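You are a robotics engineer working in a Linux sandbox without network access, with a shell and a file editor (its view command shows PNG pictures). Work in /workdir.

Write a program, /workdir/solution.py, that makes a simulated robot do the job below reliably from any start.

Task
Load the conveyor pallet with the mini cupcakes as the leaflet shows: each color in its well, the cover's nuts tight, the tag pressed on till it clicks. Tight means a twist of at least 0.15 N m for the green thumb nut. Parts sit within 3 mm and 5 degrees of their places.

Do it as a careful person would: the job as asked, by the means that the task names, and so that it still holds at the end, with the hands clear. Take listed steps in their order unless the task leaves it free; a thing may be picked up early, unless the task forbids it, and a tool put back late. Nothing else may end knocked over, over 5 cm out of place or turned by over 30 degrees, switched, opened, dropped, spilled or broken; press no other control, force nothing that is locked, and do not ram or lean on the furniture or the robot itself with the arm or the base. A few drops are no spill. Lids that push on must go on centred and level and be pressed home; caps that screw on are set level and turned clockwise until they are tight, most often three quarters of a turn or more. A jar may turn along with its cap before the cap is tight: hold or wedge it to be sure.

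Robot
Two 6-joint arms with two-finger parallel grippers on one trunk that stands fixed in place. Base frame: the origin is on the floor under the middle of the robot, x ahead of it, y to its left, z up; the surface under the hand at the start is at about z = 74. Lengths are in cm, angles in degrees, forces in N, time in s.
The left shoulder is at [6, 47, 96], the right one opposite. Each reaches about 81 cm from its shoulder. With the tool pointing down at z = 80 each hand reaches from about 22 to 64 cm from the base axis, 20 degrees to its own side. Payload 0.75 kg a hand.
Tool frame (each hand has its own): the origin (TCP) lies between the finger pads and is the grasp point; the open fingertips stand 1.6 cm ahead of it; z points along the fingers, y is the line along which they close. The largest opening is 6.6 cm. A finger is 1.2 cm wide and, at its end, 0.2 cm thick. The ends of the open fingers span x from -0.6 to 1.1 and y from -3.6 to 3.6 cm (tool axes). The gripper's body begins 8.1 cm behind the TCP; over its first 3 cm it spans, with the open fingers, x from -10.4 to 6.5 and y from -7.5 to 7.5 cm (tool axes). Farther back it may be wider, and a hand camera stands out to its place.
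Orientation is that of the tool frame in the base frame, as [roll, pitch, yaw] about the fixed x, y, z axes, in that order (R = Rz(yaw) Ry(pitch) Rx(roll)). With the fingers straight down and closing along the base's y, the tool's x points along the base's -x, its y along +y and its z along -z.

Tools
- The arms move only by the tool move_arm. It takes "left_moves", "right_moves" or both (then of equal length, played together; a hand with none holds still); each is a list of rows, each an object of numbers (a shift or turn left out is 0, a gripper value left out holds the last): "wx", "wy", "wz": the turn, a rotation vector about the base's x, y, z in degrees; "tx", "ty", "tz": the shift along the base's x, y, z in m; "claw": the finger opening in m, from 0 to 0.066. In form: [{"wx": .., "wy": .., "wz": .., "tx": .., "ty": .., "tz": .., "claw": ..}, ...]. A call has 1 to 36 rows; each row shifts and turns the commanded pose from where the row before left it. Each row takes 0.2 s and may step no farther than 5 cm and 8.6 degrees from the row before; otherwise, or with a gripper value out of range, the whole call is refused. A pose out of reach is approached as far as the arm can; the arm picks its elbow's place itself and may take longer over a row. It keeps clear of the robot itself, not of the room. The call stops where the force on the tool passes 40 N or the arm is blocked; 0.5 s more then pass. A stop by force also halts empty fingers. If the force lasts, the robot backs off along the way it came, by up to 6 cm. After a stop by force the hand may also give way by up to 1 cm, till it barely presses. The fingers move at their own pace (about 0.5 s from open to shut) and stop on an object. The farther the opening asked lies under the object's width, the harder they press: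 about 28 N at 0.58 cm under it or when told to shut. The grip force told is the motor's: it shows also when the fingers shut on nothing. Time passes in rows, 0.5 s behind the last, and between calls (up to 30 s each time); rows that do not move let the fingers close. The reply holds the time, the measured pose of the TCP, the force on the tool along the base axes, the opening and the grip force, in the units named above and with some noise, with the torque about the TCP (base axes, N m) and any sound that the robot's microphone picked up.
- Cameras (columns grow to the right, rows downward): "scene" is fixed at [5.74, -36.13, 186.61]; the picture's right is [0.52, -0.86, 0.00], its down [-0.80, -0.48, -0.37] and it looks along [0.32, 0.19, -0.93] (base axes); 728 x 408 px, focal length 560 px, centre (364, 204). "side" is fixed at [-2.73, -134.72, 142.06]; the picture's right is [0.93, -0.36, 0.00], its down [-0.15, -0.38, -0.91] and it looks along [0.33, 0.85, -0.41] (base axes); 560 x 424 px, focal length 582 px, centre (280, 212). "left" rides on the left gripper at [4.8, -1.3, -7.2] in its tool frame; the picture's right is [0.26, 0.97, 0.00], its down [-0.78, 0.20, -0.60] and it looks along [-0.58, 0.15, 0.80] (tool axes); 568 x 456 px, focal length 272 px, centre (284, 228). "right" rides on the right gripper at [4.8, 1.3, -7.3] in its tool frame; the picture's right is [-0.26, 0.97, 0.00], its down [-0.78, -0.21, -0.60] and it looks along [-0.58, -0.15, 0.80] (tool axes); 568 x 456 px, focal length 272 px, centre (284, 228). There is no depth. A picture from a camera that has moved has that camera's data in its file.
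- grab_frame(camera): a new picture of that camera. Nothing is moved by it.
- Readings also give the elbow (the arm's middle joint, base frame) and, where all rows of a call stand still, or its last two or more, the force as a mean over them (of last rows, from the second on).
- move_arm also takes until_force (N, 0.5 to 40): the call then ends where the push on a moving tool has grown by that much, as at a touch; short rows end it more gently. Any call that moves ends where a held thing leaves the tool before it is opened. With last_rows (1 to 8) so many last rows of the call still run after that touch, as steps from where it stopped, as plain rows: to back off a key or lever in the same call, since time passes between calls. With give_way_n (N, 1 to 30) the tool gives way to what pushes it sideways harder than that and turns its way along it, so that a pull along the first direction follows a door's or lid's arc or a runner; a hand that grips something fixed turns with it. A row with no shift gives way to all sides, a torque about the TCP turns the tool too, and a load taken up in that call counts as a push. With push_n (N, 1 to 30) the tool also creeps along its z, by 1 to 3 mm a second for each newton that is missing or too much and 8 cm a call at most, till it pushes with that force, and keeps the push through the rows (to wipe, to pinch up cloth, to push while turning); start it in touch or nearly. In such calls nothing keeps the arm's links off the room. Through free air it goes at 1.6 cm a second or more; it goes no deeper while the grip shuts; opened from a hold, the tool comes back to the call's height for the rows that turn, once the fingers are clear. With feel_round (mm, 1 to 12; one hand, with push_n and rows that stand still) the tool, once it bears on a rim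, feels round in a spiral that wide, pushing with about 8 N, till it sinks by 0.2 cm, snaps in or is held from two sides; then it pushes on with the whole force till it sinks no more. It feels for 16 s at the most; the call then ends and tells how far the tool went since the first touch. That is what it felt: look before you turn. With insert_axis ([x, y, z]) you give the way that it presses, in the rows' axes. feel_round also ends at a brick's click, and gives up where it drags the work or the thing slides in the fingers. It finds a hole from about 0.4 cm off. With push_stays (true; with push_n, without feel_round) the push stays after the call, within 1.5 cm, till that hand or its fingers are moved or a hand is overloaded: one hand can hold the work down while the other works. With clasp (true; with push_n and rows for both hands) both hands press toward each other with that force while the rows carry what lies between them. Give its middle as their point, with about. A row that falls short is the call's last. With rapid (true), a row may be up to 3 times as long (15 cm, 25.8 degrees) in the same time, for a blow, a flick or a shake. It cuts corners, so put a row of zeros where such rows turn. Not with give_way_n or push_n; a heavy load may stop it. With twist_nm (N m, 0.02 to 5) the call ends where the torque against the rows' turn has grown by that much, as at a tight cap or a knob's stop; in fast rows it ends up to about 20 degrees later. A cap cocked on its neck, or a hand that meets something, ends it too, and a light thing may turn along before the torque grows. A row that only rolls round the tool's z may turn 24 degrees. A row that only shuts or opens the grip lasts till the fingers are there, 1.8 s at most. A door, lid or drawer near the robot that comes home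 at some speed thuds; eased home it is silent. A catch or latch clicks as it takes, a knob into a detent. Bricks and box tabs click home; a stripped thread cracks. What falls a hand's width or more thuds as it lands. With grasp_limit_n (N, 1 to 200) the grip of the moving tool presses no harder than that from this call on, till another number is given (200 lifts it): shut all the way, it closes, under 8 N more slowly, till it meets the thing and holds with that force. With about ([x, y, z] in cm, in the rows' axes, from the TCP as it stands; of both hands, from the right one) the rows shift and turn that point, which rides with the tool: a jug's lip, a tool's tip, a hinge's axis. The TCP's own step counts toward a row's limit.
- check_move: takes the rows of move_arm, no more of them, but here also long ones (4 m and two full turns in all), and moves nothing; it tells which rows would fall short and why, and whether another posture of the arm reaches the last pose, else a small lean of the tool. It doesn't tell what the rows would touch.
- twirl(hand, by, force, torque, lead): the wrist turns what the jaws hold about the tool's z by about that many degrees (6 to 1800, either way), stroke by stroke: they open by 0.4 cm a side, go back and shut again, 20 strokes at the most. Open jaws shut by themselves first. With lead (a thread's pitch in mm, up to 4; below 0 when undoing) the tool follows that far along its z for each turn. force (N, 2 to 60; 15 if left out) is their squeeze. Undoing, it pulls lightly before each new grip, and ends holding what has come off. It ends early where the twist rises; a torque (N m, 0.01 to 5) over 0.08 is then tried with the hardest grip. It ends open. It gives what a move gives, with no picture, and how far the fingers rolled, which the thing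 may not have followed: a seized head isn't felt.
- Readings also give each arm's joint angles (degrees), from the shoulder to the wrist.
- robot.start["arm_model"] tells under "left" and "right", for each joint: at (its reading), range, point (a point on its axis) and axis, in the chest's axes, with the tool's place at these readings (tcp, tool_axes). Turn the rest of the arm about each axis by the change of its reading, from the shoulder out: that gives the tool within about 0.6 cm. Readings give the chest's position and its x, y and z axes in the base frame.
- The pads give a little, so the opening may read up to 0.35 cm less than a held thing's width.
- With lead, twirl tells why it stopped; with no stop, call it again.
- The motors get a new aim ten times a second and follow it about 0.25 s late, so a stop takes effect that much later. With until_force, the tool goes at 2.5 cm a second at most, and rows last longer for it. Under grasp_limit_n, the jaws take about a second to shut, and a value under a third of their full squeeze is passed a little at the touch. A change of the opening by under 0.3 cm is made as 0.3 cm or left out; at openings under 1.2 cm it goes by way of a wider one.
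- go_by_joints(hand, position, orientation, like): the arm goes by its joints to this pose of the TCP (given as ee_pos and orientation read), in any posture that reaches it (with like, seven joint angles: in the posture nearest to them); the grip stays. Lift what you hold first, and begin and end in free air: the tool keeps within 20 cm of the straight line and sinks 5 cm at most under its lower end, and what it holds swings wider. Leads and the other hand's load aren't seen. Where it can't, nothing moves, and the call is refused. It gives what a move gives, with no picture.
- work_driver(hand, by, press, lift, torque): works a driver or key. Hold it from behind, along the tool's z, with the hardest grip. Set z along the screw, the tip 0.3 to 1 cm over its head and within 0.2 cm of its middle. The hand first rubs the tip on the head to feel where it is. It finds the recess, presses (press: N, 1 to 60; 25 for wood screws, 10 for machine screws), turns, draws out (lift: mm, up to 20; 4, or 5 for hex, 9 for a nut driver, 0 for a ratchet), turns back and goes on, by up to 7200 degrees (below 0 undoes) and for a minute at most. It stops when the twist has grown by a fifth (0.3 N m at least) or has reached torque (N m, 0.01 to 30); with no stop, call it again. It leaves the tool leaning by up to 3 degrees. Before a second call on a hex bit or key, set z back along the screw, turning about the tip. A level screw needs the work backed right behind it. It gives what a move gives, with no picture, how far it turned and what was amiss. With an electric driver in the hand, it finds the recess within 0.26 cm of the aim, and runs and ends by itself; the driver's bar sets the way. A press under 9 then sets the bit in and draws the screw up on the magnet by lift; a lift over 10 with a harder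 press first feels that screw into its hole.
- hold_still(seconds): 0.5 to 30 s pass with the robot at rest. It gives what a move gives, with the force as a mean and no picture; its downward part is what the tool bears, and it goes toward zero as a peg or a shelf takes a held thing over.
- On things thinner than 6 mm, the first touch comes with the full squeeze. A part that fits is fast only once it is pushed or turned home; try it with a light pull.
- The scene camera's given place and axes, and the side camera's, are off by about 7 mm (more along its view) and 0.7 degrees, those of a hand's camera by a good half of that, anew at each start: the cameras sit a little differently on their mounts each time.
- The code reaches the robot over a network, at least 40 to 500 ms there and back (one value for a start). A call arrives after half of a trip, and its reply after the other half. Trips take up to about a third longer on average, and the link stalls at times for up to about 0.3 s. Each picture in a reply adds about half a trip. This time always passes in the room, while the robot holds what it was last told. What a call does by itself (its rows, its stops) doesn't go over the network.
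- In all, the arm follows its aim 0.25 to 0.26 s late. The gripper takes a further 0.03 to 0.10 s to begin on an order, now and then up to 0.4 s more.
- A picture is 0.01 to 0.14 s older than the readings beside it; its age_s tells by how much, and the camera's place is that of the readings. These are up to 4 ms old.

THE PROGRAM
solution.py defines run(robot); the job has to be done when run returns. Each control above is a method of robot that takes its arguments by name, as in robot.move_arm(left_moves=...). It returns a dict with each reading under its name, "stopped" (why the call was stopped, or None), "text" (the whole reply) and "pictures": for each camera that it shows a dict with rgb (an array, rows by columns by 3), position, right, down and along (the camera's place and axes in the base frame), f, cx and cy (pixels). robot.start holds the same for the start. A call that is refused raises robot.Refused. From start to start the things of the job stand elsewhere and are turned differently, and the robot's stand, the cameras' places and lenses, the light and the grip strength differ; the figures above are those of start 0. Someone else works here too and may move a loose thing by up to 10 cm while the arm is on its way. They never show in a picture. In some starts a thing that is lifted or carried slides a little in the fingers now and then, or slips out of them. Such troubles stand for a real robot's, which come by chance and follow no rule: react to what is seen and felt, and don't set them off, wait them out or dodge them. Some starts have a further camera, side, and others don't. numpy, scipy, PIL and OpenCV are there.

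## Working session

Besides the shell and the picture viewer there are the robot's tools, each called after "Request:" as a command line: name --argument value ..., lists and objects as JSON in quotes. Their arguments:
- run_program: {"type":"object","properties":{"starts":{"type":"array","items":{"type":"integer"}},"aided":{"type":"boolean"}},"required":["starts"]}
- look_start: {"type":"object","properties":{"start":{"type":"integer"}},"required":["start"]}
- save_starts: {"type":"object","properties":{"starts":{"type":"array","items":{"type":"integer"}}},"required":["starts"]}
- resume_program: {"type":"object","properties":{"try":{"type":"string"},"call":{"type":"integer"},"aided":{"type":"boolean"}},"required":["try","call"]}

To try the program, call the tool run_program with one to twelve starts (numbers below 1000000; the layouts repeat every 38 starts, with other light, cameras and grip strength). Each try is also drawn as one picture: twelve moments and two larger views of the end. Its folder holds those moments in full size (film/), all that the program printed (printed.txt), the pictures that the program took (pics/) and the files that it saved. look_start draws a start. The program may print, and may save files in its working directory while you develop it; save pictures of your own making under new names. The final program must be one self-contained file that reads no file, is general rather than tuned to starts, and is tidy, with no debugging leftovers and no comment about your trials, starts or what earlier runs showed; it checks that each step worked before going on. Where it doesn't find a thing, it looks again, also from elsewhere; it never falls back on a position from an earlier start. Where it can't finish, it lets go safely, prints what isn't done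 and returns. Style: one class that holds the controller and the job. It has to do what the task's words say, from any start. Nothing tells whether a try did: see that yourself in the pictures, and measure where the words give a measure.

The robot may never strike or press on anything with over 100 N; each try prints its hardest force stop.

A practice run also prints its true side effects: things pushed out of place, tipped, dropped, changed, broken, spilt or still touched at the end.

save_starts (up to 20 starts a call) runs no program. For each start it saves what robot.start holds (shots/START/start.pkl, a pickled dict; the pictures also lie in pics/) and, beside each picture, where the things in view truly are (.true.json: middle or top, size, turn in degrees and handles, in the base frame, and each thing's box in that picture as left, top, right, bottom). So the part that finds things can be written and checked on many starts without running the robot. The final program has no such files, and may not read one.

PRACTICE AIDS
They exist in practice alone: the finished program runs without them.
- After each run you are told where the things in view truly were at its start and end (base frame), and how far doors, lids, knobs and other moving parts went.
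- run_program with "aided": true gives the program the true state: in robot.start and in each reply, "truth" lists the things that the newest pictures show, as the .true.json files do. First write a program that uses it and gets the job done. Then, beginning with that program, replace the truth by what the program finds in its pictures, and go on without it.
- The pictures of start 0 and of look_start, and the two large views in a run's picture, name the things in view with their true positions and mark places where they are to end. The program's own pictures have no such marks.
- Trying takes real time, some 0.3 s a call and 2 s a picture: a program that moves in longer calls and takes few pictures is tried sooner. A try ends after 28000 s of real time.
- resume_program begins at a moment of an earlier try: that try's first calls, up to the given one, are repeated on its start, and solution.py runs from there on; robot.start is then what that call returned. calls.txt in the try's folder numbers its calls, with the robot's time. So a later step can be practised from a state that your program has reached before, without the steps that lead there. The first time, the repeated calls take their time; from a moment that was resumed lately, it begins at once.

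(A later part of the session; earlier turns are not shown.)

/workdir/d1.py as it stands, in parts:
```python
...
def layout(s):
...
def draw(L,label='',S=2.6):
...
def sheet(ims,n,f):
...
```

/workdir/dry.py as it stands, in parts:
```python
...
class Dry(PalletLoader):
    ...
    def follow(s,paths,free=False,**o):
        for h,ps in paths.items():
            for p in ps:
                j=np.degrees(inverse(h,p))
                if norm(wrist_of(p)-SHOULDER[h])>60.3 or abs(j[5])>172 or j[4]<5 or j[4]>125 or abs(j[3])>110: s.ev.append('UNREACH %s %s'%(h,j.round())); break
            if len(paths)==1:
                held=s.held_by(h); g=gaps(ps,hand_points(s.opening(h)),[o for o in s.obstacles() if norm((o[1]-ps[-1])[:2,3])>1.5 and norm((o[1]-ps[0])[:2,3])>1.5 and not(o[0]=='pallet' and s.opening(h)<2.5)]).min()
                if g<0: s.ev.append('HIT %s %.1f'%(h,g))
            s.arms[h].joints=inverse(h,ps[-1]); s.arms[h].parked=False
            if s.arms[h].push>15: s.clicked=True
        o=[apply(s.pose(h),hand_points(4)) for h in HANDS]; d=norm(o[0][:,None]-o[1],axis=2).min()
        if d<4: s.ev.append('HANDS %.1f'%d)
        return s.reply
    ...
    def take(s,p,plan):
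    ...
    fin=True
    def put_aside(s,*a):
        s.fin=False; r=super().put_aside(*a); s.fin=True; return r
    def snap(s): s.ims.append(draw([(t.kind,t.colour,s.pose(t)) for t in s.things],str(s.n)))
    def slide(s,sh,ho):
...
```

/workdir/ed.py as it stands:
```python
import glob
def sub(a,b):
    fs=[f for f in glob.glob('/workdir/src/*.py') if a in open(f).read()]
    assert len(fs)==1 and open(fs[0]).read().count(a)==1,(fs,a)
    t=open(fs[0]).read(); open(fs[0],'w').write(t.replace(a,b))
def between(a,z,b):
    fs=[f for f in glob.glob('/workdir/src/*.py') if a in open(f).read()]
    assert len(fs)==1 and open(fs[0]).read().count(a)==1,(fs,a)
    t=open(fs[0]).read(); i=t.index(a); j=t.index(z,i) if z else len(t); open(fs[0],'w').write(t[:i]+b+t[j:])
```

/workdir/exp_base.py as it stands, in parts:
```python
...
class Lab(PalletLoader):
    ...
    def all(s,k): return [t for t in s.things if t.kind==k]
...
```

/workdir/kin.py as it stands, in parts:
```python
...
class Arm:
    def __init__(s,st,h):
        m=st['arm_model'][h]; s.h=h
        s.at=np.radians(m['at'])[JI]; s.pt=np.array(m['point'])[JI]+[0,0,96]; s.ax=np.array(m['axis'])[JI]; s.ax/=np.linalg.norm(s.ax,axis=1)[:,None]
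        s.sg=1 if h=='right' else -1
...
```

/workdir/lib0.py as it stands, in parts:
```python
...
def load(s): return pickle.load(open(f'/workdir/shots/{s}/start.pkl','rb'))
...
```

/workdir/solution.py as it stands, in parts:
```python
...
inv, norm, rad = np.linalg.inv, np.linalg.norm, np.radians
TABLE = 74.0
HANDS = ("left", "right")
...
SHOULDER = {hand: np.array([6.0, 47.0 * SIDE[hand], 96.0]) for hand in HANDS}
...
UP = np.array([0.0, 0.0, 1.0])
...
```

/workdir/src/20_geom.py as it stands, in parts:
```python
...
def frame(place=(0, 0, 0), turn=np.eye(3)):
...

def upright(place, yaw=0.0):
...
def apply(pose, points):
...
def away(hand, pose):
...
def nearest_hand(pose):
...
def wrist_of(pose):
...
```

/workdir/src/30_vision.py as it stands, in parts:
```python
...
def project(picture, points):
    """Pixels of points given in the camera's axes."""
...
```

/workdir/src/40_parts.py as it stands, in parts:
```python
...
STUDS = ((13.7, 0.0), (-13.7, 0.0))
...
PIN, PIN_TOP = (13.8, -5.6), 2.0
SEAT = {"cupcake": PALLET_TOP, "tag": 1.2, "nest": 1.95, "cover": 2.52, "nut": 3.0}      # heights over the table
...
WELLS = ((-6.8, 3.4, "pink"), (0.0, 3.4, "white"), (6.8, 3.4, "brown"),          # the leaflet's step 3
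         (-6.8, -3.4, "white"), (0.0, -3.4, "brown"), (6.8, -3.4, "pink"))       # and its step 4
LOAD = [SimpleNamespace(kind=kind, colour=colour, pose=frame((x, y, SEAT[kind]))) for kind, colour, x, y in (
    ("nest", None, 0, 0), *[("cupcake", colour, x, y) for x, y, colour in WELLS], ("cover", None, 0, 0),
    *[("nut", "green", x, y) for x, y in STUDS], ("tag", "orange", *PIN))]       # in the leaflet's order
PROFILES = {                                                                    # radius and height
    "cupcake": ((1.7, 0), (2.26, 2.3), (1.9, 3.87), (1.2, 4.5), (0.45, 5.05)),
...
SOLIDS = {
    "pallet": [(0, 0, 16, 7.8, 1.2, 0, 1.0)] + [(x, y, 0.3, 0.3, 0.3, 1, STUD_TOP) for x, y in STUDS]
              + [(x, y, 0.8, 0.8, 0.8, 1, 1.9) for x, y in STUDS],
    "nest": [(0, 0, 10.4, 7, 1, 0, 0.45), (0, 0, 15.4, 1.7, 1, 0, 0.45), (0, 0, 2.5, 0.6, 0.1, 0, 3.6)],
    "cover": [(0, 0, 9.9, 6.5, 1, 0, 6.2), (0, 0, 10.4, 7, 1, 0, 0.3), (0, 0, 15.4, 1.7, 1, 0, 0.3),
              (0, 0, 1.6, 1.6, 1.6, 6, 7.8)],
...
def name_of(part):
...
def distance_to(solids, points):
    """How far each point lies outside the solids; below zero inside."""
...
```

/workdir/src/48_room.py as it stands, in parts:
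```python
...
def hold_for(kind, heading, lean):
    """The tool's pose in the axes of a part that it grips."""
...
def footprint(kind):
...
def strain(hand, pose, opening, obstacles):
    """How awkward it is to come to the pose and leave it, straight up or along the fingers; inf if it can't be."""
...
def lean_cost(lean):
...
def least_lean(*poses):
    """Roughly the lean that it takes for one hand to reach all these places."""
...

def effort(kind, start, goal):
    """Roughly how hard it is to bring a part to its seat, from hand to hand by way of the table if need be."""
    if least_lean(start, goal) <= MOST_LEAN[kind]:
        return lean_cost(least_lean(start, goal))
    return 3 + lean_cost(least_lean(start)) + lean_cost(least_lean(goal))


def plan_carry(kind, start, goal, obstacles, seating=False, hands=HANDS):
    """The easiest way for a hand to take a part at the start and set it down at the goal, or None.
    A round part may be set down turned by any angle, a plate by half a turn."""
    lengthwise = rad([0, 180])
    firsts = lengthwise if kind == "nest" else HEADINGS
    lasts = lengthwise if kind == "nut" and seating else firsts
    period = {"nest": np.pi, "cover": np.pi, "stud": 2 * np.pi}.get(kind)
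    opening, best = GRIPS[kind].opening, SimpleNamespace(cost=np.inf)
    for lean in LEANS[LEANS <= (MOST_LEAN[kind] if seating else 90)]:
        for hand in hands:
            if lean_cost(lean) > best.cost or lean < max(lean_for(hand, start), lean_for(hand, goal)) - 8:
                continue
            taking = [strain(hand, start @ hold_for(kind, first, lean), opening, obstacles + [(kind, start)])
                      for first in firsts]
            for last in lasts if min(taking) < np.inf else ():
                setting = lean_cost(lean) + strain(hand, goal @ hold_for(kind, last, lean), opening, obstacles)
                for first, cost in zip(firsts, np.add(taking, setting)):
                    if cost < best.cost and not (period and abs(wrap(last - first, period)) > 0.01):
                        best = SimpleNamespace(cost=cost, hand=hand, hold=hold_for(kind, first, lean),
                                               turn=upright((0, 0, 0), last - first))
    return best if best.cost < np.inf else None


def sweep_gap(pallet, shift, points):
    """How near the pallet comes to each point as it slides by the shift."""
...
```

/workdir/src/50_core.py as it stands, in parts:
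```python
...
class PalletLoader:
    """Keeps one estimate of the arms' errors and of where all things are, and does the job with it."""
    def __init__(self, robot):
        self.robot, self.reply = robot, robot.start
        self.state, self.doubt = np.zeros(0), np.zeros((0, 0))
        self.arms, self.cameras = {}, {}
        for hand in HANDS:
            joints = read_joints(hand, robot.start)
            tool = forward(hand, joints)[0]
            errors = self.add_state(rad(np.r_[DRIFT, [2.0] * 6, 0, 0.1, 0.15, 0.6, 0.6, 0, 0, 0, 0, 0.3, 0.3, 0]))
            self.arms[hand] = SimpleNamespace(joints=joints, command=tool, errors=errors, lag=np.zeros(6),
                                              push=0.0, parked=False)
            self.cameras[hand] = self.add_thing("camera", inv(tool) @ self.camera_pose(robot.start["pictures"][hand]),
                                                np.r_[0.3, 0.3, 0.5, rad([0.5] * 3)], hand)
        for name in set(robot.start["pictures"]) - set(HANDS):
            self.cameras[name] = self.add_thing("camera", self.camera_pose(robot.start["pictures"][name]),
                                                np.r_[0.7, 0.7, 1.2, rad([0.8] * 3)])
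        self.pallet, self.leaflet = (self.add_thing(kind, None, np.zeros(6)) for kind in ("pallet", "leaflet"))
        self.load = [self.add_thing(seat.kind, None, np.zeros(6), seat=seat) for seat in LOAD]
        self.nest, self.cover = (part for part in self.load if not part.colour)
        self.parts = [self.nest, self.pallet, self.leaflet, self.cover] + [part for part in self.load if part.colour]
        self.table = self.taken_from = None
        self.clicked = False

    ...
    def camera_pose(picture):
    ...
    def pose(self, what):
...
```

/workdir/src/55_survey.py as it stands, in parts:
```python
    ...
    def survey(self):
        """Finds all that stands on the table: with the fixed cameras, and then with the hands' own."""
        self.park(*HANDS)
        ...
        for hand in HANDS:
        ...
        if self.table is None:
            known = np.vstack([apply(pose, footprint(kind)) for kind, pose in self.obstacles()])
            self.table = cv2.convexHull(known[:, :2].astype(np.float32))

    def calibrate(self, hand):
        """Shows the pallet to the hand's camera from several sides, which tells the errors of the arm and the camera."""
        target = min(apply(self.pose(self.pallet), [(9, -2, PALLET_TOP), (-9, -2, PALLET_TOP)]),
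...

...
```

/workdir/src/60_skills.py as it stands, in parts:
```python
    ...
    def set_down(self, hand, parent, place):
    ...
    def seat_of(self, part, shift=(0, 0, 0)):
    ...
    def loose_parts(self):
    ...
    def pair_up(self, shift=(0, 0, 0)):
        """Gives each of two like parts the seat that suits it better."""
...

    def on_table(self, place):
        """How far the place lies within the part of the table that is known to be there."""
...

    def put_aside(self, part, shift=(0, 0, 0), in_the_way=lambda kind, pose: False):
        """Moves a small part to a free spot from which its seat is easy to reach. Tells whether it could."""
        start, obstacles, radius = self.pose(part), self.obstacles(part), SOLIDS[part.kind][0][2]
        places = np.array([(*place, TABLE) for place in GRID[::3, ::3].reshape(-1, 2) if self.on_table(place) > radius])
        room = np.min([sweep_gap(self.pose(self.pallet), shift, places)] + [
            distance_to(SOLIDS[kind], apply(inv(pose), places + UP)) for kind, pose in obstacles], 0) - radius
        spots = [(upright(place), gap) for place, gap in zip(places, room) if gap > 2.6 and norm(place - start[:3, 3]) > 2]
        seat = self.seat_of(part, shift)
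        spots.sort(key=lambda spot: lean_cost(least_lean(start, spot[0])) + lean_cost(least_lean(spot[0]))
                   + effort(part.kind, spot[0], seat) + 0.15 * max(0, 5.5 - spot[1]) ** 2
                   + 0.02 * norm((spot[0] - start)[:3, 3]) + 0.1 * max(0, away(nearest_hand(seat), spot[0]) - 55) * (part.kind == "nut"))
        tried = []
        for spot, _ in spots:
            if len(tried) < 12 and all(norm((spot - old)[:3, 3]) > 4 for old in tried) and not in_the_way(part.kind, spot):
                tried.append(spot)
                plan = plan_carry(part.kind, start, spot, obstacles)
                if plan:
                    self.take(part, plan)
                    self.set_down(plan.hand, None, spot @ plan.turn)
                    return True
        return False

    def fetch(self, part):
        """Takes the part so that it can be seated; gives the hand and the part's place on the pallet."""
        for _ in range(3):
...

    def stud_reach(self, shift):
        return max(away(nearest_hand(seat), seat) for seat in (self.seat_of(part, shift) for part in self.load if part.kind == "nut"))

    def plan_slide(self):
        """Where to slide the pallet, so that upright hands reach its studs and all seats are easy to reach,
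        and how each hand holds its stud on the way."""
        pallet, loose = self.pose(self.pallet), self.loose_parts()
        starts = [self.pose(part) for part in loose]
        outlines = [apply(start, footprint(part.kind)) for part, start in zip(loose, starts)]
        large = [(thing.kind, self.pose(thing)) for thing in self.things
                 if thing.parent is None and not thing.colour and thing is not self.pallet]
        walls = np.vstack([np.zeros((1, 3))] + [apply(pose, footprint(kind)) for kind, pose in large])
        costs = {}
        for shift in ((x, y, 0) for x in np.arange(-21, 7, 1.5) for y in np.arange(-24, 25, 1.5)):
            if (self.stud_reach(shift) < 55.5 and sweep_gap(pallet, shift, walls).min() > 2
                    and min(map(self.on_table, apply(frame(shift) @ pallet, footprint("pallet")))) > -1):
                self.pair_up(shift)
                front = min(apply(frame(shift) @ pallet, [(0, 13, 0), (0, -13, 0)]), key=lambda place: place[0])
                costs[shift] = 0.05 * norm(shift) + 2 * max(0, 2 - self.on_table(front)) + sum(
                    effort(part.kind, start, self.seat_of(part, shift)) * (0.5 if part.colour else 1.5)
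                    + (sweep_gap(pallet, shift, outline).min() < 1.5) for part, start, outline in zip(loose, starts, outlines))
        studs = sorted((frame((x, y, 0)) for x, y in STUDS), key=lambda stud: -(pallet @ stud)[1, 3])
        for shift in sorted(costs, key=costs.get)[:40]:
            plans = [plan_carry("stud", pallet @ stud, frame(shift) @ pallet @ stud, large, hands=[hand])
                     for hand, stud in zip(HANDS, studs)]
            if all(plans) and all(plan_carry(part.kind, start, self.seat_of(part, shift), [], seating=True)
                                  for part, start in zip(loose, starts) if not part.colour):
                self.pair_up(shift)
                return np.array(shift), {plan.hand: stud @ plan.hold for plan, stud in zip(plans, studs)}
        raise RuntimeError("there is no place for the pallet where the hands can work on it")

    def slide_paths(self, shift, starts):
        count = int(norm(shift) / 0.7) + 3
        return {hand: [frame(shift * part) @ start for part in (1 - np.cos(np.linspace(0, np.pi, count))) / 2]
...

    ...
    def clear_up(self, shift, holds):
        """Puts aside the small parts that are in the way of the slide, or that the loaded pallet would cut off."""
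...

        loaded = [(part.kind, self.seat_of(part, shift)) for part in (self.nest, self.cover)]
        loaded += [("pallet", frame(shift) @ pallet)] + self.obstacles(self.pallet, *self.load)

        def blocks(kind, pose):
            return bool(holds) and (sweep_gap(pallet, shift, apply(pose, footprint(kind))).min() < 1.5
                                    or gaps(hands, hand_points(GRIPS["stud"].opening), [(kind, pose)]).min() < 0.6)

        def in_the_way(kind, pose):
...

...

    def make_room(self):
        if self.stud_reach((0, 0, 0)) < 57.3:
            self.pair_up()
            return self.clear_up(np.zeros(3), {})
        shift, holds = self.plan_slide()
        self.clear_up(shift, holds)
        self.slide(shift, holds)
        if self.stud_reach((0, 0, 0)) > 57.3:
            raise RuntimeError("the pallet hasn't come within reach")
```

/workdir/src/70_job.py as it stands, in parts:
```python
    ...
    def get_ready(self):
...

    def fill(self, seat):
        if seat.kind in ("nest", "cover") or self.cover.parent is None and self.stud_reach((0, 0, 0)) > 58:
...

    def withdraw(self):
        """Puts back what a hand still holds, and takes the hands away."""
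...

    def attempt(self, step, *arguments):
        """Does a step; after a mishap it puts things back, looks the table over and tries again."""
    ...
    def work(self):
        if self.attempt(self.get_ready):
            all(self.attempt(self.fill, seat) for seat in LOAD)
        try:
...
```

```bash
cd /workdir && python3 - <<'E'
from ed import *
between('def effort(','def plan_carry','''def effort(kind, start, goal):
    """Roughly how hard it is to bring a part to its seat; much harder if it has to pass from hand to hand."""
    lean = least_lean(start, goal) * (1.7 if kind == "nest" else 1)
    if lean <= 0.9 * MOST_LEAN[kind]:
        return lean_cost(lean)
    return 5 + lean_cost(least_lean(start)) + lean_cost(least_lean(goal))


''')
sub('''    firsts = lengthwise if kind == "nest" else HEADINGS
''','''    firsts = {"nest": lengthwise, "stud": HEADINGS[np.abs(np.sin(HEADINGS)) > 0.7]}.get(kind, HEADINGS)
''')
between('    def put_aside','    def fetch','''    def put_aside(self, part, shift=(0, 0, 0), in_the_way=lambda kind, pose: False):
        """Moves a small part to a free spot from which its seat is easy to reach. Tells whether it could."""
        start, obstacles, radius = self.pose(part), self.obstacles(part), SOLIDS[part.kind][0][2]
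        places = np.array([(*place, TABLE) for place in GRID[::3, ::3].reshape(-1, 2) if self.on_table(place) > radius])
        room = np.min([sweep_gap(self.pose(self.pallet), shift, places), norm(places - start[:3, 3], axis=1)] + [
            distance_to(SOLIDS[kind], apply(inv(pose), places + UP)) for kind, pose in obstacles], 0) - radius
        seat, tried = self.seat_of(part, shift), []

        def cost(place, gap):
            spot = upright(place)
            return (lean_cost(least_lean(start, spot)) + 2 * effort(part.kind, spot, seat) + 0.15 * max(0, 5.5 - gap) ** 2
                    + 0.02 * norm(place - start[:3, 3]) + 0.2 * max(0, away(nearest_hand(spot), spot) - 54))

        for place, _ in sorted(zip(places[room > 2.4], room[room > 2.4]), key=lambda spot: cost(*spot)):
            if len(tried) < 20 and all(norm(place - old) > 4 for old in tried) and not in_the_way(part.kind, upright(place)):
                tried.append(place)
                plan = plan_carry(part.kind, start, upright(place), obstacles)
                if plan:
                    self.take(part, plan)
                    self.set_down(plan.hand, None, upright(place) @ plan.turn)
                    return True
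        return False

''')
between('    def plan_slide','    def slide_paths','''    def plan_slide(self):
        """How far to slide the pallet, so that upright hands reach its studs and all seats are easy to reach,
        and how each hand holds its stud on the way. There are no holds if it may stay."""
        pallet, loose = self.pose(self.pallet), self.loose_parts()
        starts = [self.pose(part) for part in loose]
        outlines = [apply(start, footprint(part.kind)) for part, start in zip(loose, starts)]
        large = self.obstacles(*(thing for thing in self.things if thing.parent or thing.colour), self.pallet)
        walls = np.vstack([np.zeros((1, 3))] + [apply(pose, footprint(kind)) for kind, pose in large])
        costs = {}
        for shift in ((x, y, 0) for x in np.arange(-21, 7, 1.5) for y in np.arange(-24, 25, 1.5)):
            goal, slides = frame(shift) @ pallet, any(shift)
            if self.stud_reach(shift) > (55.8 if slides else 57.3) or slides and (
                    sweep_gap(pallet, shift, walls).min() < 1.5 or min(map(self.on_table, apply(goal, footprint("pallet")))) < -1):
                continue
            self.pair_up(shift)
            front = min(apply(goal, [(0, 13, 0), (0, -13, 0)]), key=lambda place: place[0])
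            costs[shift] = slides + 0.05 * norm(shift) + 0.5 * max(0, 2 - self.on_table(front)) + sum(
                effort(part.kind, start, self.seat_of(part, shift)) * (0.5 if part.colour else 1.2)
                + slides * (sweep_gap(pallet, shift, outline).min() < 1.5) for part, start, outline in zip(loose, starts, outlines))
        studs = sorted((frame((x, y, 0)) for x, y in STUDS), key=lambda stud: -(pallet @ stud)[1, 3])
        for shift in sorted(costs, key=costs.get)[:40]:
            plans = [plan_carry("stud", pallet @ stud, frame(shift) @ pallet @ stud, large, hands=[hand])
                     for hand, stud in zip(HANDS, studs) if any(shift)]
            if all(plans) and all(plan_carry(part.kind, start, self.seat_of(part, shift), [], seating=True)
                                  for part, start in zip(loose, starts) if not part.colour):
                self.pair_up(shift)
                return np.array(shift), {plan.hand: stud @ plan.hold for plan, stud in zip(plans, studs)}
        raise RuntimeError("there is no place for the pallet where the hands can work on it")

''')
between('    def make_room',None,'''    def make_room(self):
        shift, holds = self.plan_slide()
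        self.clear_up(shift, holds)
        if holds:
            self.slide(shift, holds)
        if self.stud_reach() > 57.5:
            raise RuntimeError("the pallet hasn't come within reach")
        self.workplace = self.pose(self.pallet)
''')
sub('def stud_reach(self, shift):','def stud_reach(self, shift=(0, 0, 0)):')
sub('self.table = self.taken_from = None','self.table = self.workplace = self.taken_from = None')
between('LOAD = [','PROFILES =','''STEPS = [[SimpleNamespace(kind=kind, colour=colour, pose=frame((x, y, SEAT[kind]))) for x, y, colour in seats]
         for kind, seats in (("nest", [(0, 0, None)]), ("cupcake", WELLS[:3]), ("cupcake", WELLS[3:]),
                             ("cover", [(0, 0, None)]), ("nut", [(*stud, "green") for stud in STUDS]),
                             ("tag", [(*PIN, "orange")]))]                       # the seats that each step fills
''')
sub('for seat in LOAD]','for step in STEPS for seat in step]')
between('    def fill(self','    def withdraw','''    def fill(self, seats):
        """Fills one more of a step's seats: the hardest to reach first, but last those that need both hands."""
        def rank(part):
            cost = effort(part.kind, self.pose(part), self.seat_of(part))
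            return part.parent is None, cost >= 5, -cost

        moved = self.workplace is None or norm((self.pose(self.pallet) - self.workplace)[:3, 3]) > 2
        if moved and self.cover.parent is None:
            self.make_room()
        self.pair_up()
        part = min((part for part in self.load if not part.done and any(part.seat is seat for seat in seats)), key=rank)
        {"nest": self.fit_plate, "cupcake": self.seat_cupcake, "cover": self.fit_plate,
         "nut": self.screw_on, "tag": self.press_on}[part.kind](part)
        part.done = True

''')
sub('all(self.attempt(self.fill, seat) for seat in LOAD)','all(self.attempt(self.fill, step) for step in STEPS for _ in step)')
E
sed -i "s/if g<0: s.ev.append('HIT %s %.1f'%(h,g))/if g<0: s.ev.append('HIT %s %.1f %s'%(h,g,[f.name for f in traceback.extract_stack()[-4:-1]]))/" dry.py
cat > dall.sh <<'E'
(python3 dry.py $(seq 0 18) > v/d0.txt &  python3 dry.py $(seq 19 37) > v/d1.txt; wait); cat v/d0.txt v/d1.txt | sed -E 's/\([0-5]\.[0-9]\)//g' | cut -c1-230
E
bash dall.sh
```

```text
0 15s gr*:L0 SLIDE[-3.  9.][12, 0] ne:R0 pi:R18 wh:R6 br:R0 wh:L0 br:R6 pi:R0 co:L18 gr:R0 gr*:L30(6.7) gr:L0 or:R6 
1 16s gr*:L0 SLIDE[-3.   7.5][6, 0] ne:R0 pi:R6 br:R0 wh:R0 wh:L0 br:R6 pi:R0 co:L12 gr:L0 gr:R0 or:R12 
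2 11s SLIDE[-7.5  3. ][12, 0] ne:R6 wh:L6 br:L0 pi:R0 pi:L18 br:R18 wh:R0 co:L18 gr:L0 gr*:L12 gr:R0 or*:R0 or:L12 
3 16s br*:L0 br*:R0 SLIDE[-10.5  -1.5][0, 6] ne:R6 wh:R12 pi:L6 br:R0 br:L0 wh:L0 pi:R0 co:L12 gr:L0 gr*:L6 gr:R0 or:R12 
4 22s br*:L0 wh*:R0 pi*:L12 SLIDE[-7.5 -7.5][0, 0] ne:R0 wh:R6 br:R0 pi:L0 wh:L0 br:L0 pi:R0 co:L6 gr:L0 gr*:L0 gr:R0 or*:R36(7.3) or:R6 
5 24s wh*:L0 br*:R0 pi*:R0 gr*:L0 gr*:L0 SLIDE[-13.5  10.5][24, 0] ne:R0 wh:L24 pi:R6 br:R0 wh:L0 br:R6 pi:R0 co:L12 gr:R0 gr:L0 or:R6 
6 16s br*:L0 wh*:R0 SLIDE[-10.5   0. ][12, 0] ne:R0 pi:L24 wh:R6 br:R0 br:L6 wh:L0 pi:R0 co:L18 gr:L0 gr*:L0 gr:R0 or:R6 
7 16s br*:L0 SLIDE[-3.  6.][0, 0] ne:R0 wh:R0 pi:L0 br:R0 wh:L0 br:L0 pi:R0 co:L6 gr:L0 gr*:L12 gr:R0 or:R12 
8 17s br*:R6 br*:R0 SLIDE[-6.  -1.5][6, 0] ne:R0 pi:R18 wh:R6 br:R0 wh:L0 br:R6 pi:R0 co:L24 gr:L0 gr:R0 or:R12 
9 18s br*:R0 wh*:R0 SLIDE[-9.  3.][6, 0] ne:R0 pi:R12 br:R0 wh:R0 wh:L0 br:R6 pi:R0 co:L18 gr:R0 gr:L0 or:R6 
10 14s gr*:L0 SLIDE[-1.5  4.5][0, 0] ne:R0 pi:R18 wh:R6 br:R0 br:R6 wh:L0 pi:R0 co:L18 gr:R0 gr:L0 or:R6 
11 21s br*:L0 wh*:R0 gr*:R36(8.8) SLIDE[-10.5  -1.5][0, 0] ne:R6 pi:L24 wh:L0 br:R0 pi:R0 wh:L0 br:L6 co:L0 gr:R0 gr:L0 or:R6 
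12 19s br*:L0 br*:R0 or*:R0 SLIDE[-9.   1.5][6, 0] ne:R0 pi:R18 wh:R6 br:R0 br:L6 wh:L0 pi:R0 co:L12 gr:L0 gr*:L18 gr:R0 or:R6 
13 17s wh*:L18 gr*:L0 SLIDE[-6. 12.][24, 0] ne:R18 wh*:R18 gr*:L0 gr*:L0 wh:R24 br:R6 pi*:R0 pi:L12 wh:L18 br:R6 pi:R0 co:L18 gr:R0 gr:L0 or:R6 
    At 0 s: no hand can bring the white cupcake to its place | The pallet is loaded. | 
14 21s wh*:R0 pi*:R18 gr*:L0 SLIDE[-9.   7.5][24, 0] ne:R0 pi:L12 wh:R6 br:R0 wh:L0 br:R6 pi:R0 co:L18 gr:L0 gr*:L24 gr:R0 or:R6 
15 17s wh*:R0 gr*:L0 gr*:R42(9.7) SLIDE[-4.5  3. ][6, 0] ne:R0 pi:R18 wh:R6 br:R0 wh:L0 br:R6 pi:R0 co:L24 gr:L0 gr:R0 or:R18 
16 24s br*:R0 wh*:L12 or*:L6 
    At 0 s: the pink cupcake is in the pallet's way | At 0 s: the pink cupcake is in the pallet's way | At 0 s: the pink cupcake is in the pallet's way | At 0 s: the pink cupcake is in the pallet's way | At 0 s: the pink cupcake i
17 16s gr*:L0 SLIDE[-3.  10.5][12, 0] ne:R0 pi:R18 wh:R6 br:R0 wh:L0 br:R6 pi:R0 co:L18 gr:L0 gr*:L18(6.7) gr:R0 or:R6 
18 18s gr*:L0 gr*:R0 SLIDE[-6.  9.][24, 0] ne:R6 pi:R24 wh:R12 br:R0 wh:L0 br:R6 pi:R0 co:L24 gr:L0 gr:R0 or:R6 
19 16s br*:L0 SLIDE[-9.   1.5][0, 0] ne:R0 pi:R18 wh:R6 br:R0 br:L0 wh:L0 pi:R0 co:L6 gr:R0 gr:L0 or:R6 
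20 14s gr*:R36(8.9) SLIDE[-3.   1.5][0, 0] ne:R0 pi:R12 br:R0 wh:R0 br:R12 wh:L0 pi:R0 co:L24 gr:R0 gr*:L24 gr:L0 or:R6 
21 18s br*:R6 or*:R0 SLIDE[-12.   -4.5][0, 0] ne:R0 pi:L0 br:R0 wh:R0 wh:L0 br:L0 pi:R0 co:L6 gr:L0 gr*:L0 gr:R0 or:R6 
22 21s br*:R12 wh*:R0 pi*:R0 SLIDE[-7.5  1.5][12, 0] ne:R6 pi:L18 wh:R12 br:R0 wh:L0 br:R6 pi:R0 co:L18 gr:L0 gr*:L0 gr:R0 or:R6 
23 16s wh*:L0 gr*:L0 SLIDE[-6.  3.][12, 0] ne:R0 pi:R18 wh:R6 br:R0 wh:L0 br:R6 pi:R0 co:L24 gr:L0 gr*:L30(6.5) gr:R0 or:R6 
24 13s SLIDE[-1.5 -1.5][0, 0] HANDS 1.8 HANDS 2.2 ne:R0 pi:R18 wh:R6 br:R0 wh:L0 br:R6 pi:R0 co:L24 gr:L0 gr*:L0 gr:R0 or:R6 
25 15s pi*:R0 SLIDE[-3.  -1.5][0, 0] ne:R6 pi:L24 wh:R18 br:R0 br:L12 pi:R0 wh:L0 co:L24 gr:R0 gr:L0 or:R6 
26 15s gr*:L36(8.1) SLIDE[-1.5  3. ][0, 0] ne:R0 pi:R18 wh:R6 br:R0 wh:L0 br:R6 pi:R0 co:L24 gr:L0 gr:R0 or:R18 
27 16s br*:L0 wh*:L0 pi*:L18 SLIDE[-9.  0.][0, 0] ne:R12 br:L24 wh:L12 pi:L0 wh:L0 br:L0 pi:R0 co:L6 gr*:L24(6.0) gr:R0 gr:L0 or*:L42(8.1) or:R6 
28 17s br*:R0 br*:R0 SLIDE[-10.5   1.5][12, 0] ne:R0 pi:R0 br:R0 wh:R0 wh:L6 br:R6 pi:R0 co:L24 gr:L0 gr*:L12 gr:R0 or:R6 
29 34s wh*:L0 SLIDE[-1.5  4.5][6, 0] ne:R0 pi:R18 wh:R6 br:R0 wh:L0 br:R6 pi:R0 co:L24 gr:R0 or*:R0 or*:R0 or*:R0 or*:R0 or*:R0 or*:R0 or*:R0 or*:R0 or*:R0 or*:R0 or*:R0 or*:R0 or*:R0 or*:R0 or*:R0 
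    At 0 s: no hand can bring the green nut to its place | At 0 s: no hand can bring the green nut to its place | At 0 s: no hand can bring the green nut to its place | At 0 s: no hand can bring the green nut to its place | At 0 s
30 19s br*:R0 br*:R0 pi*:R0 SLIDE[-9.   4.5][18, 0] ne:R0 pi:R12 wh:R0 br:R0 wh:L0 br:R6 pi:R0 co:L18 gr:L0 gr*:L12 gr:R0 or*:R24 or:R6 
31 14s  
    At 0 s: there is no place for the pallet where the hands can work on it | At 0 s: there is no place for the pallet where the hands can work on it | At 0 s: there is no place for the pallet where the hands can work on it | At 0
32 22s wh*:R24 br*:R0 pi*:R0 gr*:L6 SLIDE[-7.5  3. ][12, 0] ne:R6 pi:R24 wh:R12 br:R0 wh:L0 br:R6 pi:R0 co:L24 gr:R0 gr:L0 or:R12 
33 26s br*:L0 br*:R0 wh*:R6 pi*:L48(8.8) SLIDE[-12.   0.][12, 6] ne:R0 pi:L12 wh:R6 br:R0 br:L12 wh:L0 pi:R0 co:L24 gr:L0 gr*:L30(6.5) gr*:L0 gr*:L0 gr*:L0 gr*:L0 gr*:L0 gr*:L0 gr*:L0 gr*:L0 gr*:L0 gr*:L0 gr*:L0 gr*:L0 gr*:L0 gr*:
    At 0 s: no hand can bring the green nut to its place | At 0 s: no hand can bring the green nut to its place | At 0 s: no hand can bring the green nut to its place | At 0 s: no hand can bring the green nut to its place | At 0 s
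34 30s br*:L0 br*:R6 wh*:R0 pi*:R0 pi*:R6 SLIDE[-15.   0.][18, 12] ne:R6 pi:R24 wh:R12 br:R0 br:L12 pi:R0 wh:L0 co:L18 gr:L0 gr*:L18 gr*:L0 gr*:L0 gr*:L0 gr*:L0 gr*:L0 gr*:L0 gr*:L0 gr*:L0 gr*:L0 gr*:L0 gr*:L0 gr*:L0 gr*:L0 gr*:L0
    At 0 s: no hand can bring the green nut to its place | At 0 s: no hand can bring the green nut to its place | At 0 s: no hand can bring the green nut to its place | At 0 s: no hand can bring the green nut to its place | At 0 s
35 21s wh*:R36(6.2) br*:R0 br*:R0 wh*:R0 gr*:R0 SLIDE[-10.5   9. ][30, 0] ne:R6 pi:R24 wh:R12 br:R0 wh:R12 br:R6 pi:R0 co:L24 gr:R0 gr:L0 or:R6 
36 16s pi*:R0 gr*:L24(7.2) SLIDE[-3. -9.][0, 0] ne:R0 br:R6 wh:R6 pi:L6 br:L6 wh:L0 pi:R0 co:L12 gr:R0 gr:L0 or:R6 
37 15s gr*:R36(9.3) gr*:L0 SLIDE[-3.  9.][12, 0] ne:R0 pi:R18 wh:R6 br:R0 wh:L0 br:R6 pi:R0 co:L18 gr:R0 gr:L0 or:R18 
```

```bash
cd /workdir && cat > d4.py <<'E'
from dry import *
d=Dry(31); d.get_ready(); P=d.pose(d.pallet); S=P@frame([-13.7,0,0]); print(S[:3,3],away('left',S))
for ln in (36,42,45,48,52):
    print(ln,[(int(np.degrees(a)),round(strain('left',S@hold_for('stud',a,ln),2.4,[]),1),round(norm(wrist_of(S@hold_for('stud',a,ln))-SHOULDER['left']),1)) for a in HEADINGS[1:6]])
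print([(k,p[:2,3].round()) for k,p in d.obstacles()])
d=Dry(16); d.get_ready(); sh,ho=d.plan_slide(); print(sh)
try: d.clear_up(sh,ho)
except RuntimeError as e: print(e)
for p in d.load: print(name_of(p),d.pose(p)[:2,3],p.colour and bool(plan_carry(p.kind,d.pose(p),d.pose(p),d.obstacles(p))))
d.snap(); im=d.ims[0]; S=2.6; px=lambda p:np.round(np.c_[(55-p[:,1])*S,(88-p[:,0])*S]).astype(np.int32); cv2.polylines(im,[px(d.table[:,0])],True,(255,0,255))
a=cv2.resize(im,None,fx=2,fy=2); b=cv2.resize(draw(Dry(29).L),None,fx=2,fy=2); sheet([a,b],2,'v/a.png')
E
python3 d4.py
```

```text
[55.3 -5.6 74. ] 72.091955168382
36 [(14, inf, np.float64(61.8)), (29, inf, np.float64(60.4)), (45, inf, np.float64(60.1)), (59, inf, np.float64(60.7)), (75, inf, np.float64(62.2))]
42 [(14, inf, np.float64(60.4)), (29, inf, np.float64(58.8)), (45, inf, np.float64(58.4)), (59, inf, np.float64(59.1)), (75, inf, np.float64(60.9))]
45 [(14, inf, np.float64(59.8)), (29, np.float64(0.1), np.float64(58.1)), (45, np.float64(0.0), np.float64(57.6)), (59, inf, np.float64(58.4)), (75, inf, np.float64(60.3))]
48 [(14, inf, np.float64(59.2)), (29, np.float64(0.1), np.float64(57.4)), (45, inf, np.float64(56.9)), (59, np.float64(0.2), np.float64(57.8)), (75, inf, np.float64(59.8))]
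52 [(14, inf, np.float64(58.5)), (29, np.float64(0.3), np.float64(56.6)), (45, inf, np.float64(56.1)), (59, np.float64(0.3), np.float64(57.0)), (75, inf, np.float64(59.1))]
[('nest', array([ 52., -52.])), ('pallet', array([ 55., -19.])), ('leaflet', array([ 68., -19.])), ('cover', array([54., 26.])), ('cupcake', array([ 30., -29.])), ('cupcake', array([56.,  7.])), ('cupcake', array([40., -5.])), ('cupcake', array([ 32., -10.])), ('cupcake', array([44.,  9.])), ('cupcake', array([ 43., -39.])), ('nut', array([29., -4.])), ('nut', array([60.,  1.])), ('tag', array([ 42., -26.]))]
[-9.   4.5  0. ]
the pink cupcake is in the pallet's way
nest [ 64.4 -35.9] None
pink cupcake [ 39.1 -16.8] True
white cupcake [31.6 11.4] True
brown cupcake [ 45.5 -29.5] True
white cupcake [54.5 26. ] True
brown cupcake [51.6 16.3] True
pink cupcake [ 31.1 -15.3] True
cover [40.  37.7] None
green nut [65.4 14.8] True
green nut [64.5 26.8] True
orange tag [30.5  2. ] True
```

View /workdir/v/a.png

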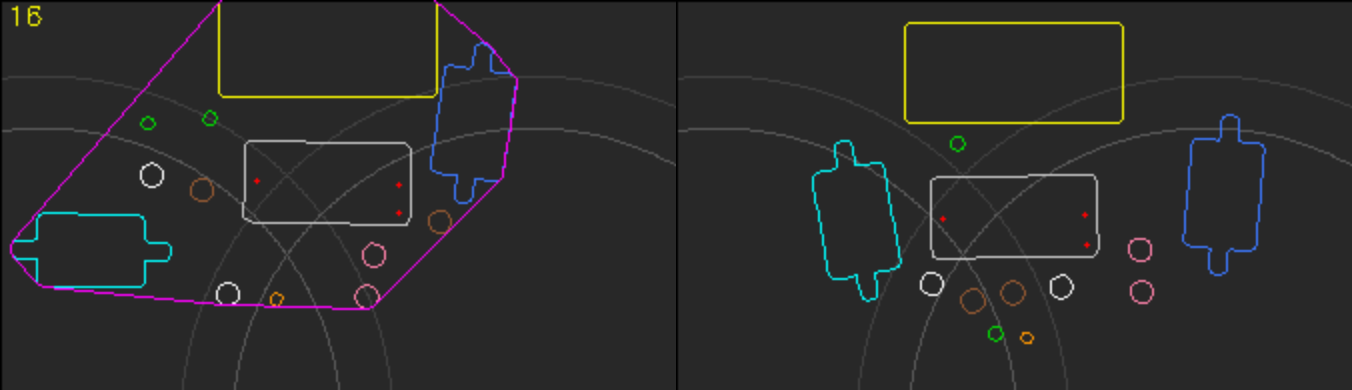

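```bash
cd /workdir && cat > d5.py <<'E'
from d1 import *
from lib0 import load
ims=[]
for s in (2,6,10,13,16,19,22,27,31,33,34,35,1,4,26):
    p=load(s)['pictures']['scene']; eye=PalletLoader.camera_pose(p); S=2.6
    y,x=np.meshgrid(55-(np.arange(int(130*S))+.5)/S,88-(np.arange(int(85*S))+.5)/S)
    q=project(p,apply(inv(eye),np.dstack([x,y,0*x+74]))).astype(np.float32)
    im=cv2.remap((255*(p['rgb']/255)**.55).astype(np.uint8),q[...,0],q[...,1],cv2.INTER_LINEAR)
    im=np.clip((im.astype(float)-70)*2.2,0,255).astype(np.uint8)
    L=layout(s); P=[p for k,c,p in L if k=='pallet'][0]; K=apply(inv(P),np.vstack([apply(p,footprint(k)) for k,c,p in L]))
    lo,hi=K.min(0),K.max(0); B=apply(P,[(lo[0],lo[1],0),(hi[0],lo[1],0),(hi[0],hi[1],0),(lo[0],hi[1],0)])
    px=lambda p:np.round(np.c_[(55-p[:,1])*S,(88-p[:,0])*S]).astype(np.int32); cv2.polylines(im,[px(B)],True,(255,0,255))
    cv2.putText(im,str(s),(3,12),0,.45,(255,255,0)); ims.append(im)
sheet(ims,5,'v/a.png')
E
python3 d5.py
```

```text
(no output)
```

View /workdir/v/a.png

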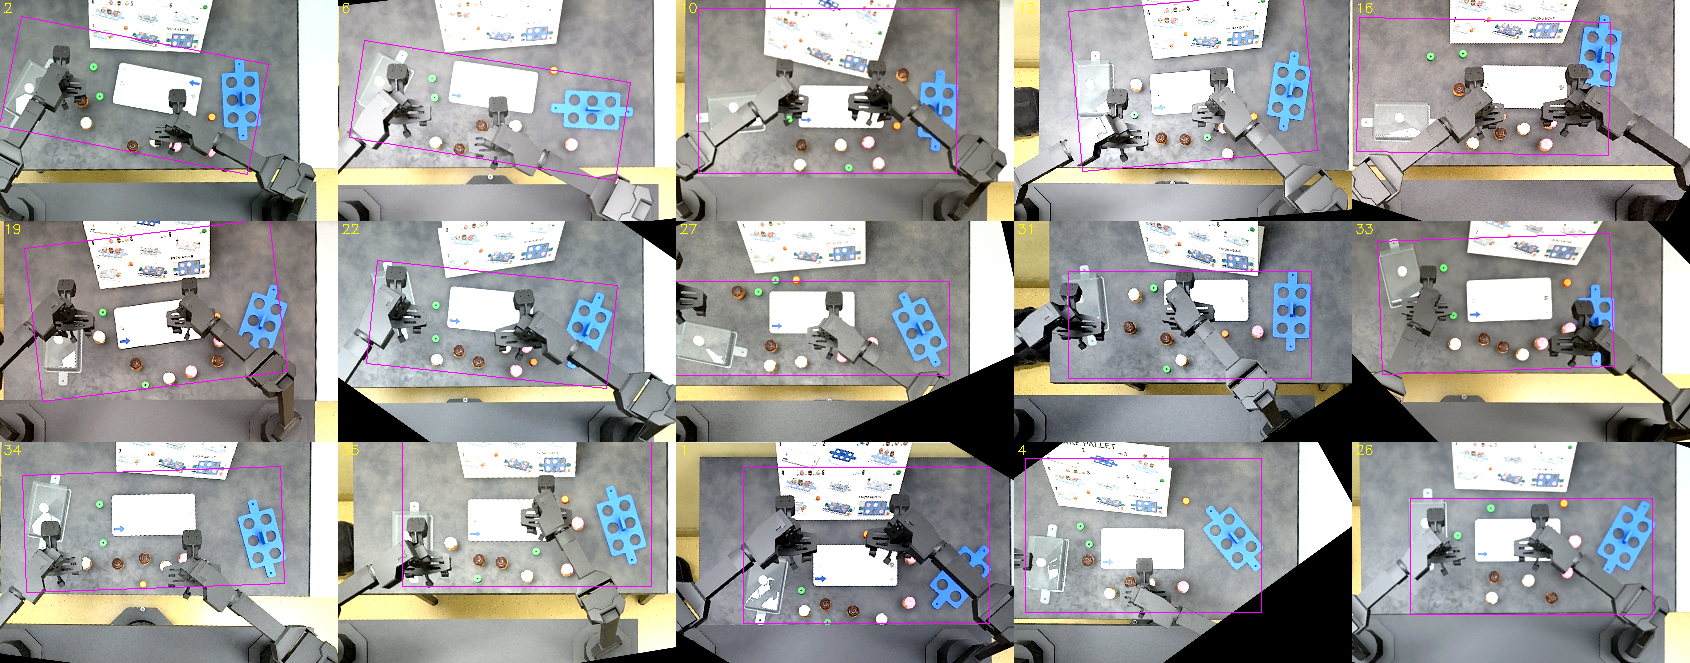

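```bash
cd /workdir && python3 - <<'E'
from lib0 import load
m=load(0)['arm_model']['left']
print([(j['range']) for j in m['joints']] if 'joints' in m else m)
from ed import *
between('            known = np.vstack','\n    def calibrate','''            known = np.vstack([apply(pose, footprint(kind)) for kind, pose in self.obstacles()])
            self.table = known[:, :2].min(0), known[:, :2].max(0)
''')
between('    def on_table','    def put_aside','')
sub('''        places = np.array([(*place, TABLE) for place in GRID[::3, ::3].reshape(-1, 2) if self.on_table(place) > radius])
''','''        xs, ys = (np.arange(low + radius, high - radius, 1.5) for low, high in zip(*self.table))
        places = np.array([(x, y, TABLE) for x in xs for y in ys])
''')
between('        costs = {}\n','    def slide_paths','''        costs = {}
        for shift in ((x, y, 0) for x in np.arange(-21, 7, 1.5) for y in np.arange(-24, 25, 1.5)):
            slides, strip = any(shift), apply(pallet, footprint("pallet"))[:, 0].min() + shift[0] - self.table[0][0]
            if slides and (sweep_gap(pallet, shift, walls).min() < 1.5 or strip < 5.3):
                continue
            self.pair_up(shift)
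            short = max(0, self.stud_reach(shift) - (55.8 if slides else 57.3))
            costs[shift] = slides + 0.05 * norm(shift) + 20 * (short > 0) + short + sum(
                effort(part.kind, start, self.seat_of(part, shift)) * (0.5 if part.colour else 1.2)
                + slides * (sweep_gap(pallet, shift, outline).min() < 1.5) for part, start, outline in zip(loose, starts, outlines))
        studs = sorted((frame((x, y, 0)) for x, y in STUDS), key=lambda stud: -(pallet @ stud)[1, 3])
        boxed_in = [(part, start) for part, start in zip(loose, starts)
                    if part.colour and not plan_carry(part.kind, start, start, large)]
        for shift in sorted(costs, key=costs.get):
            holds = {}
            for hand, stud in zip(HANDS, studs if any(shift) else ()):
                plan = plan_carry("stud", pallet @ stud, frame(shift) @ pallet @ stud, large, hands=[hand])
                if plan is None:
                    break
                holds[hand] = stud @ plan.hold
            else:
                if self.stud_reach(shift) > 57.3 or all(
                        plan_carry(part.kind, start, self.seat_of(part, shift), [], seating=True)
                        for part, start in zip(loose, starts) if not part.colour) and all(
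                        plan_carry(part.kind, start, start, self.once_loaded(shift)) for part, start in boxed_in):
                    self.pair_up(shift)
                    return np.array(shift), holds
        raise RuntimeError("there is no place for the pallet where the hands can work on it")

    def once_loaded(self, shift):
        """The large obstacles, as they will be when the pallet has slid and its cover is on."""
        return ([(part.kind, self.seat_of(part, shift)) for part in (self.nest, self.cover)]
                + [("pallet", frame(shift) @ self.pose(self.pallet))] + self.obstacles(self.pallet, *self.load))

''')
between('        loaded = [(part.kind','\n        def blocks','        loaded = self.once_loaded(shift)\n')
between('    def make_room',None,'''    def make_room(self):
        for _ in range(3):
            shift, holds = self.plan_slide()
            self.clear_up(shift, holds)
            if holds:
                self.slide(shift, holds)
            if self.stud_reach() < 57.5:
                self.workplace = self.pose(self.pallet)
                return
        raise RuntimeError("the pallet doesn't come within reach")
''')
E
bash dall.sh
```

```text
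{'at': [51.96, 17.38, 0.0, 76.57, 0.03, 87.38, 51.67], 'range': [[-175.0, 175.0], [-104.0, 70.0], [0.0, 0.0], [2.0, 178.0], [-175.0, 175.0], [-105.0, 126.0], [-175.0, 175.0]], 'point': [[6.0, 47.0, -4.8], [6.0, 47.0, 0.0], [6.0, 47.0, 0.0], [15.02, 35.47, 26.85], [27.32, 19.75, 25.48], [33.47, 11.9, 24.79], [33.31, 12.08, 14.32]], 'axis': [[0.0, 0.0, -1.0], [0.7876, 0.6162, 0.0], [0.0, 0.0, 0.0], [0.7876, 0.6162, 0.0], [-0.6148, 0.7857, 0.0688], [0.7875, 0.6163, -0.0005], [0.0147, -0.0179, 0.9997]], 'slides': [False, False, False, False, False, False, False], 'tcp': [33.18, 12.25, 4.82], 'tool_axes': [[-0.9999, 0.0041, 0.014], [0.0044, 0.9998, 0.0179], [-0.0139, 0.0179, -0.9997]]}
Still running in the background as job /tmp/bash_jobs.1000/0584e0f55fdb (pid 3919).
```

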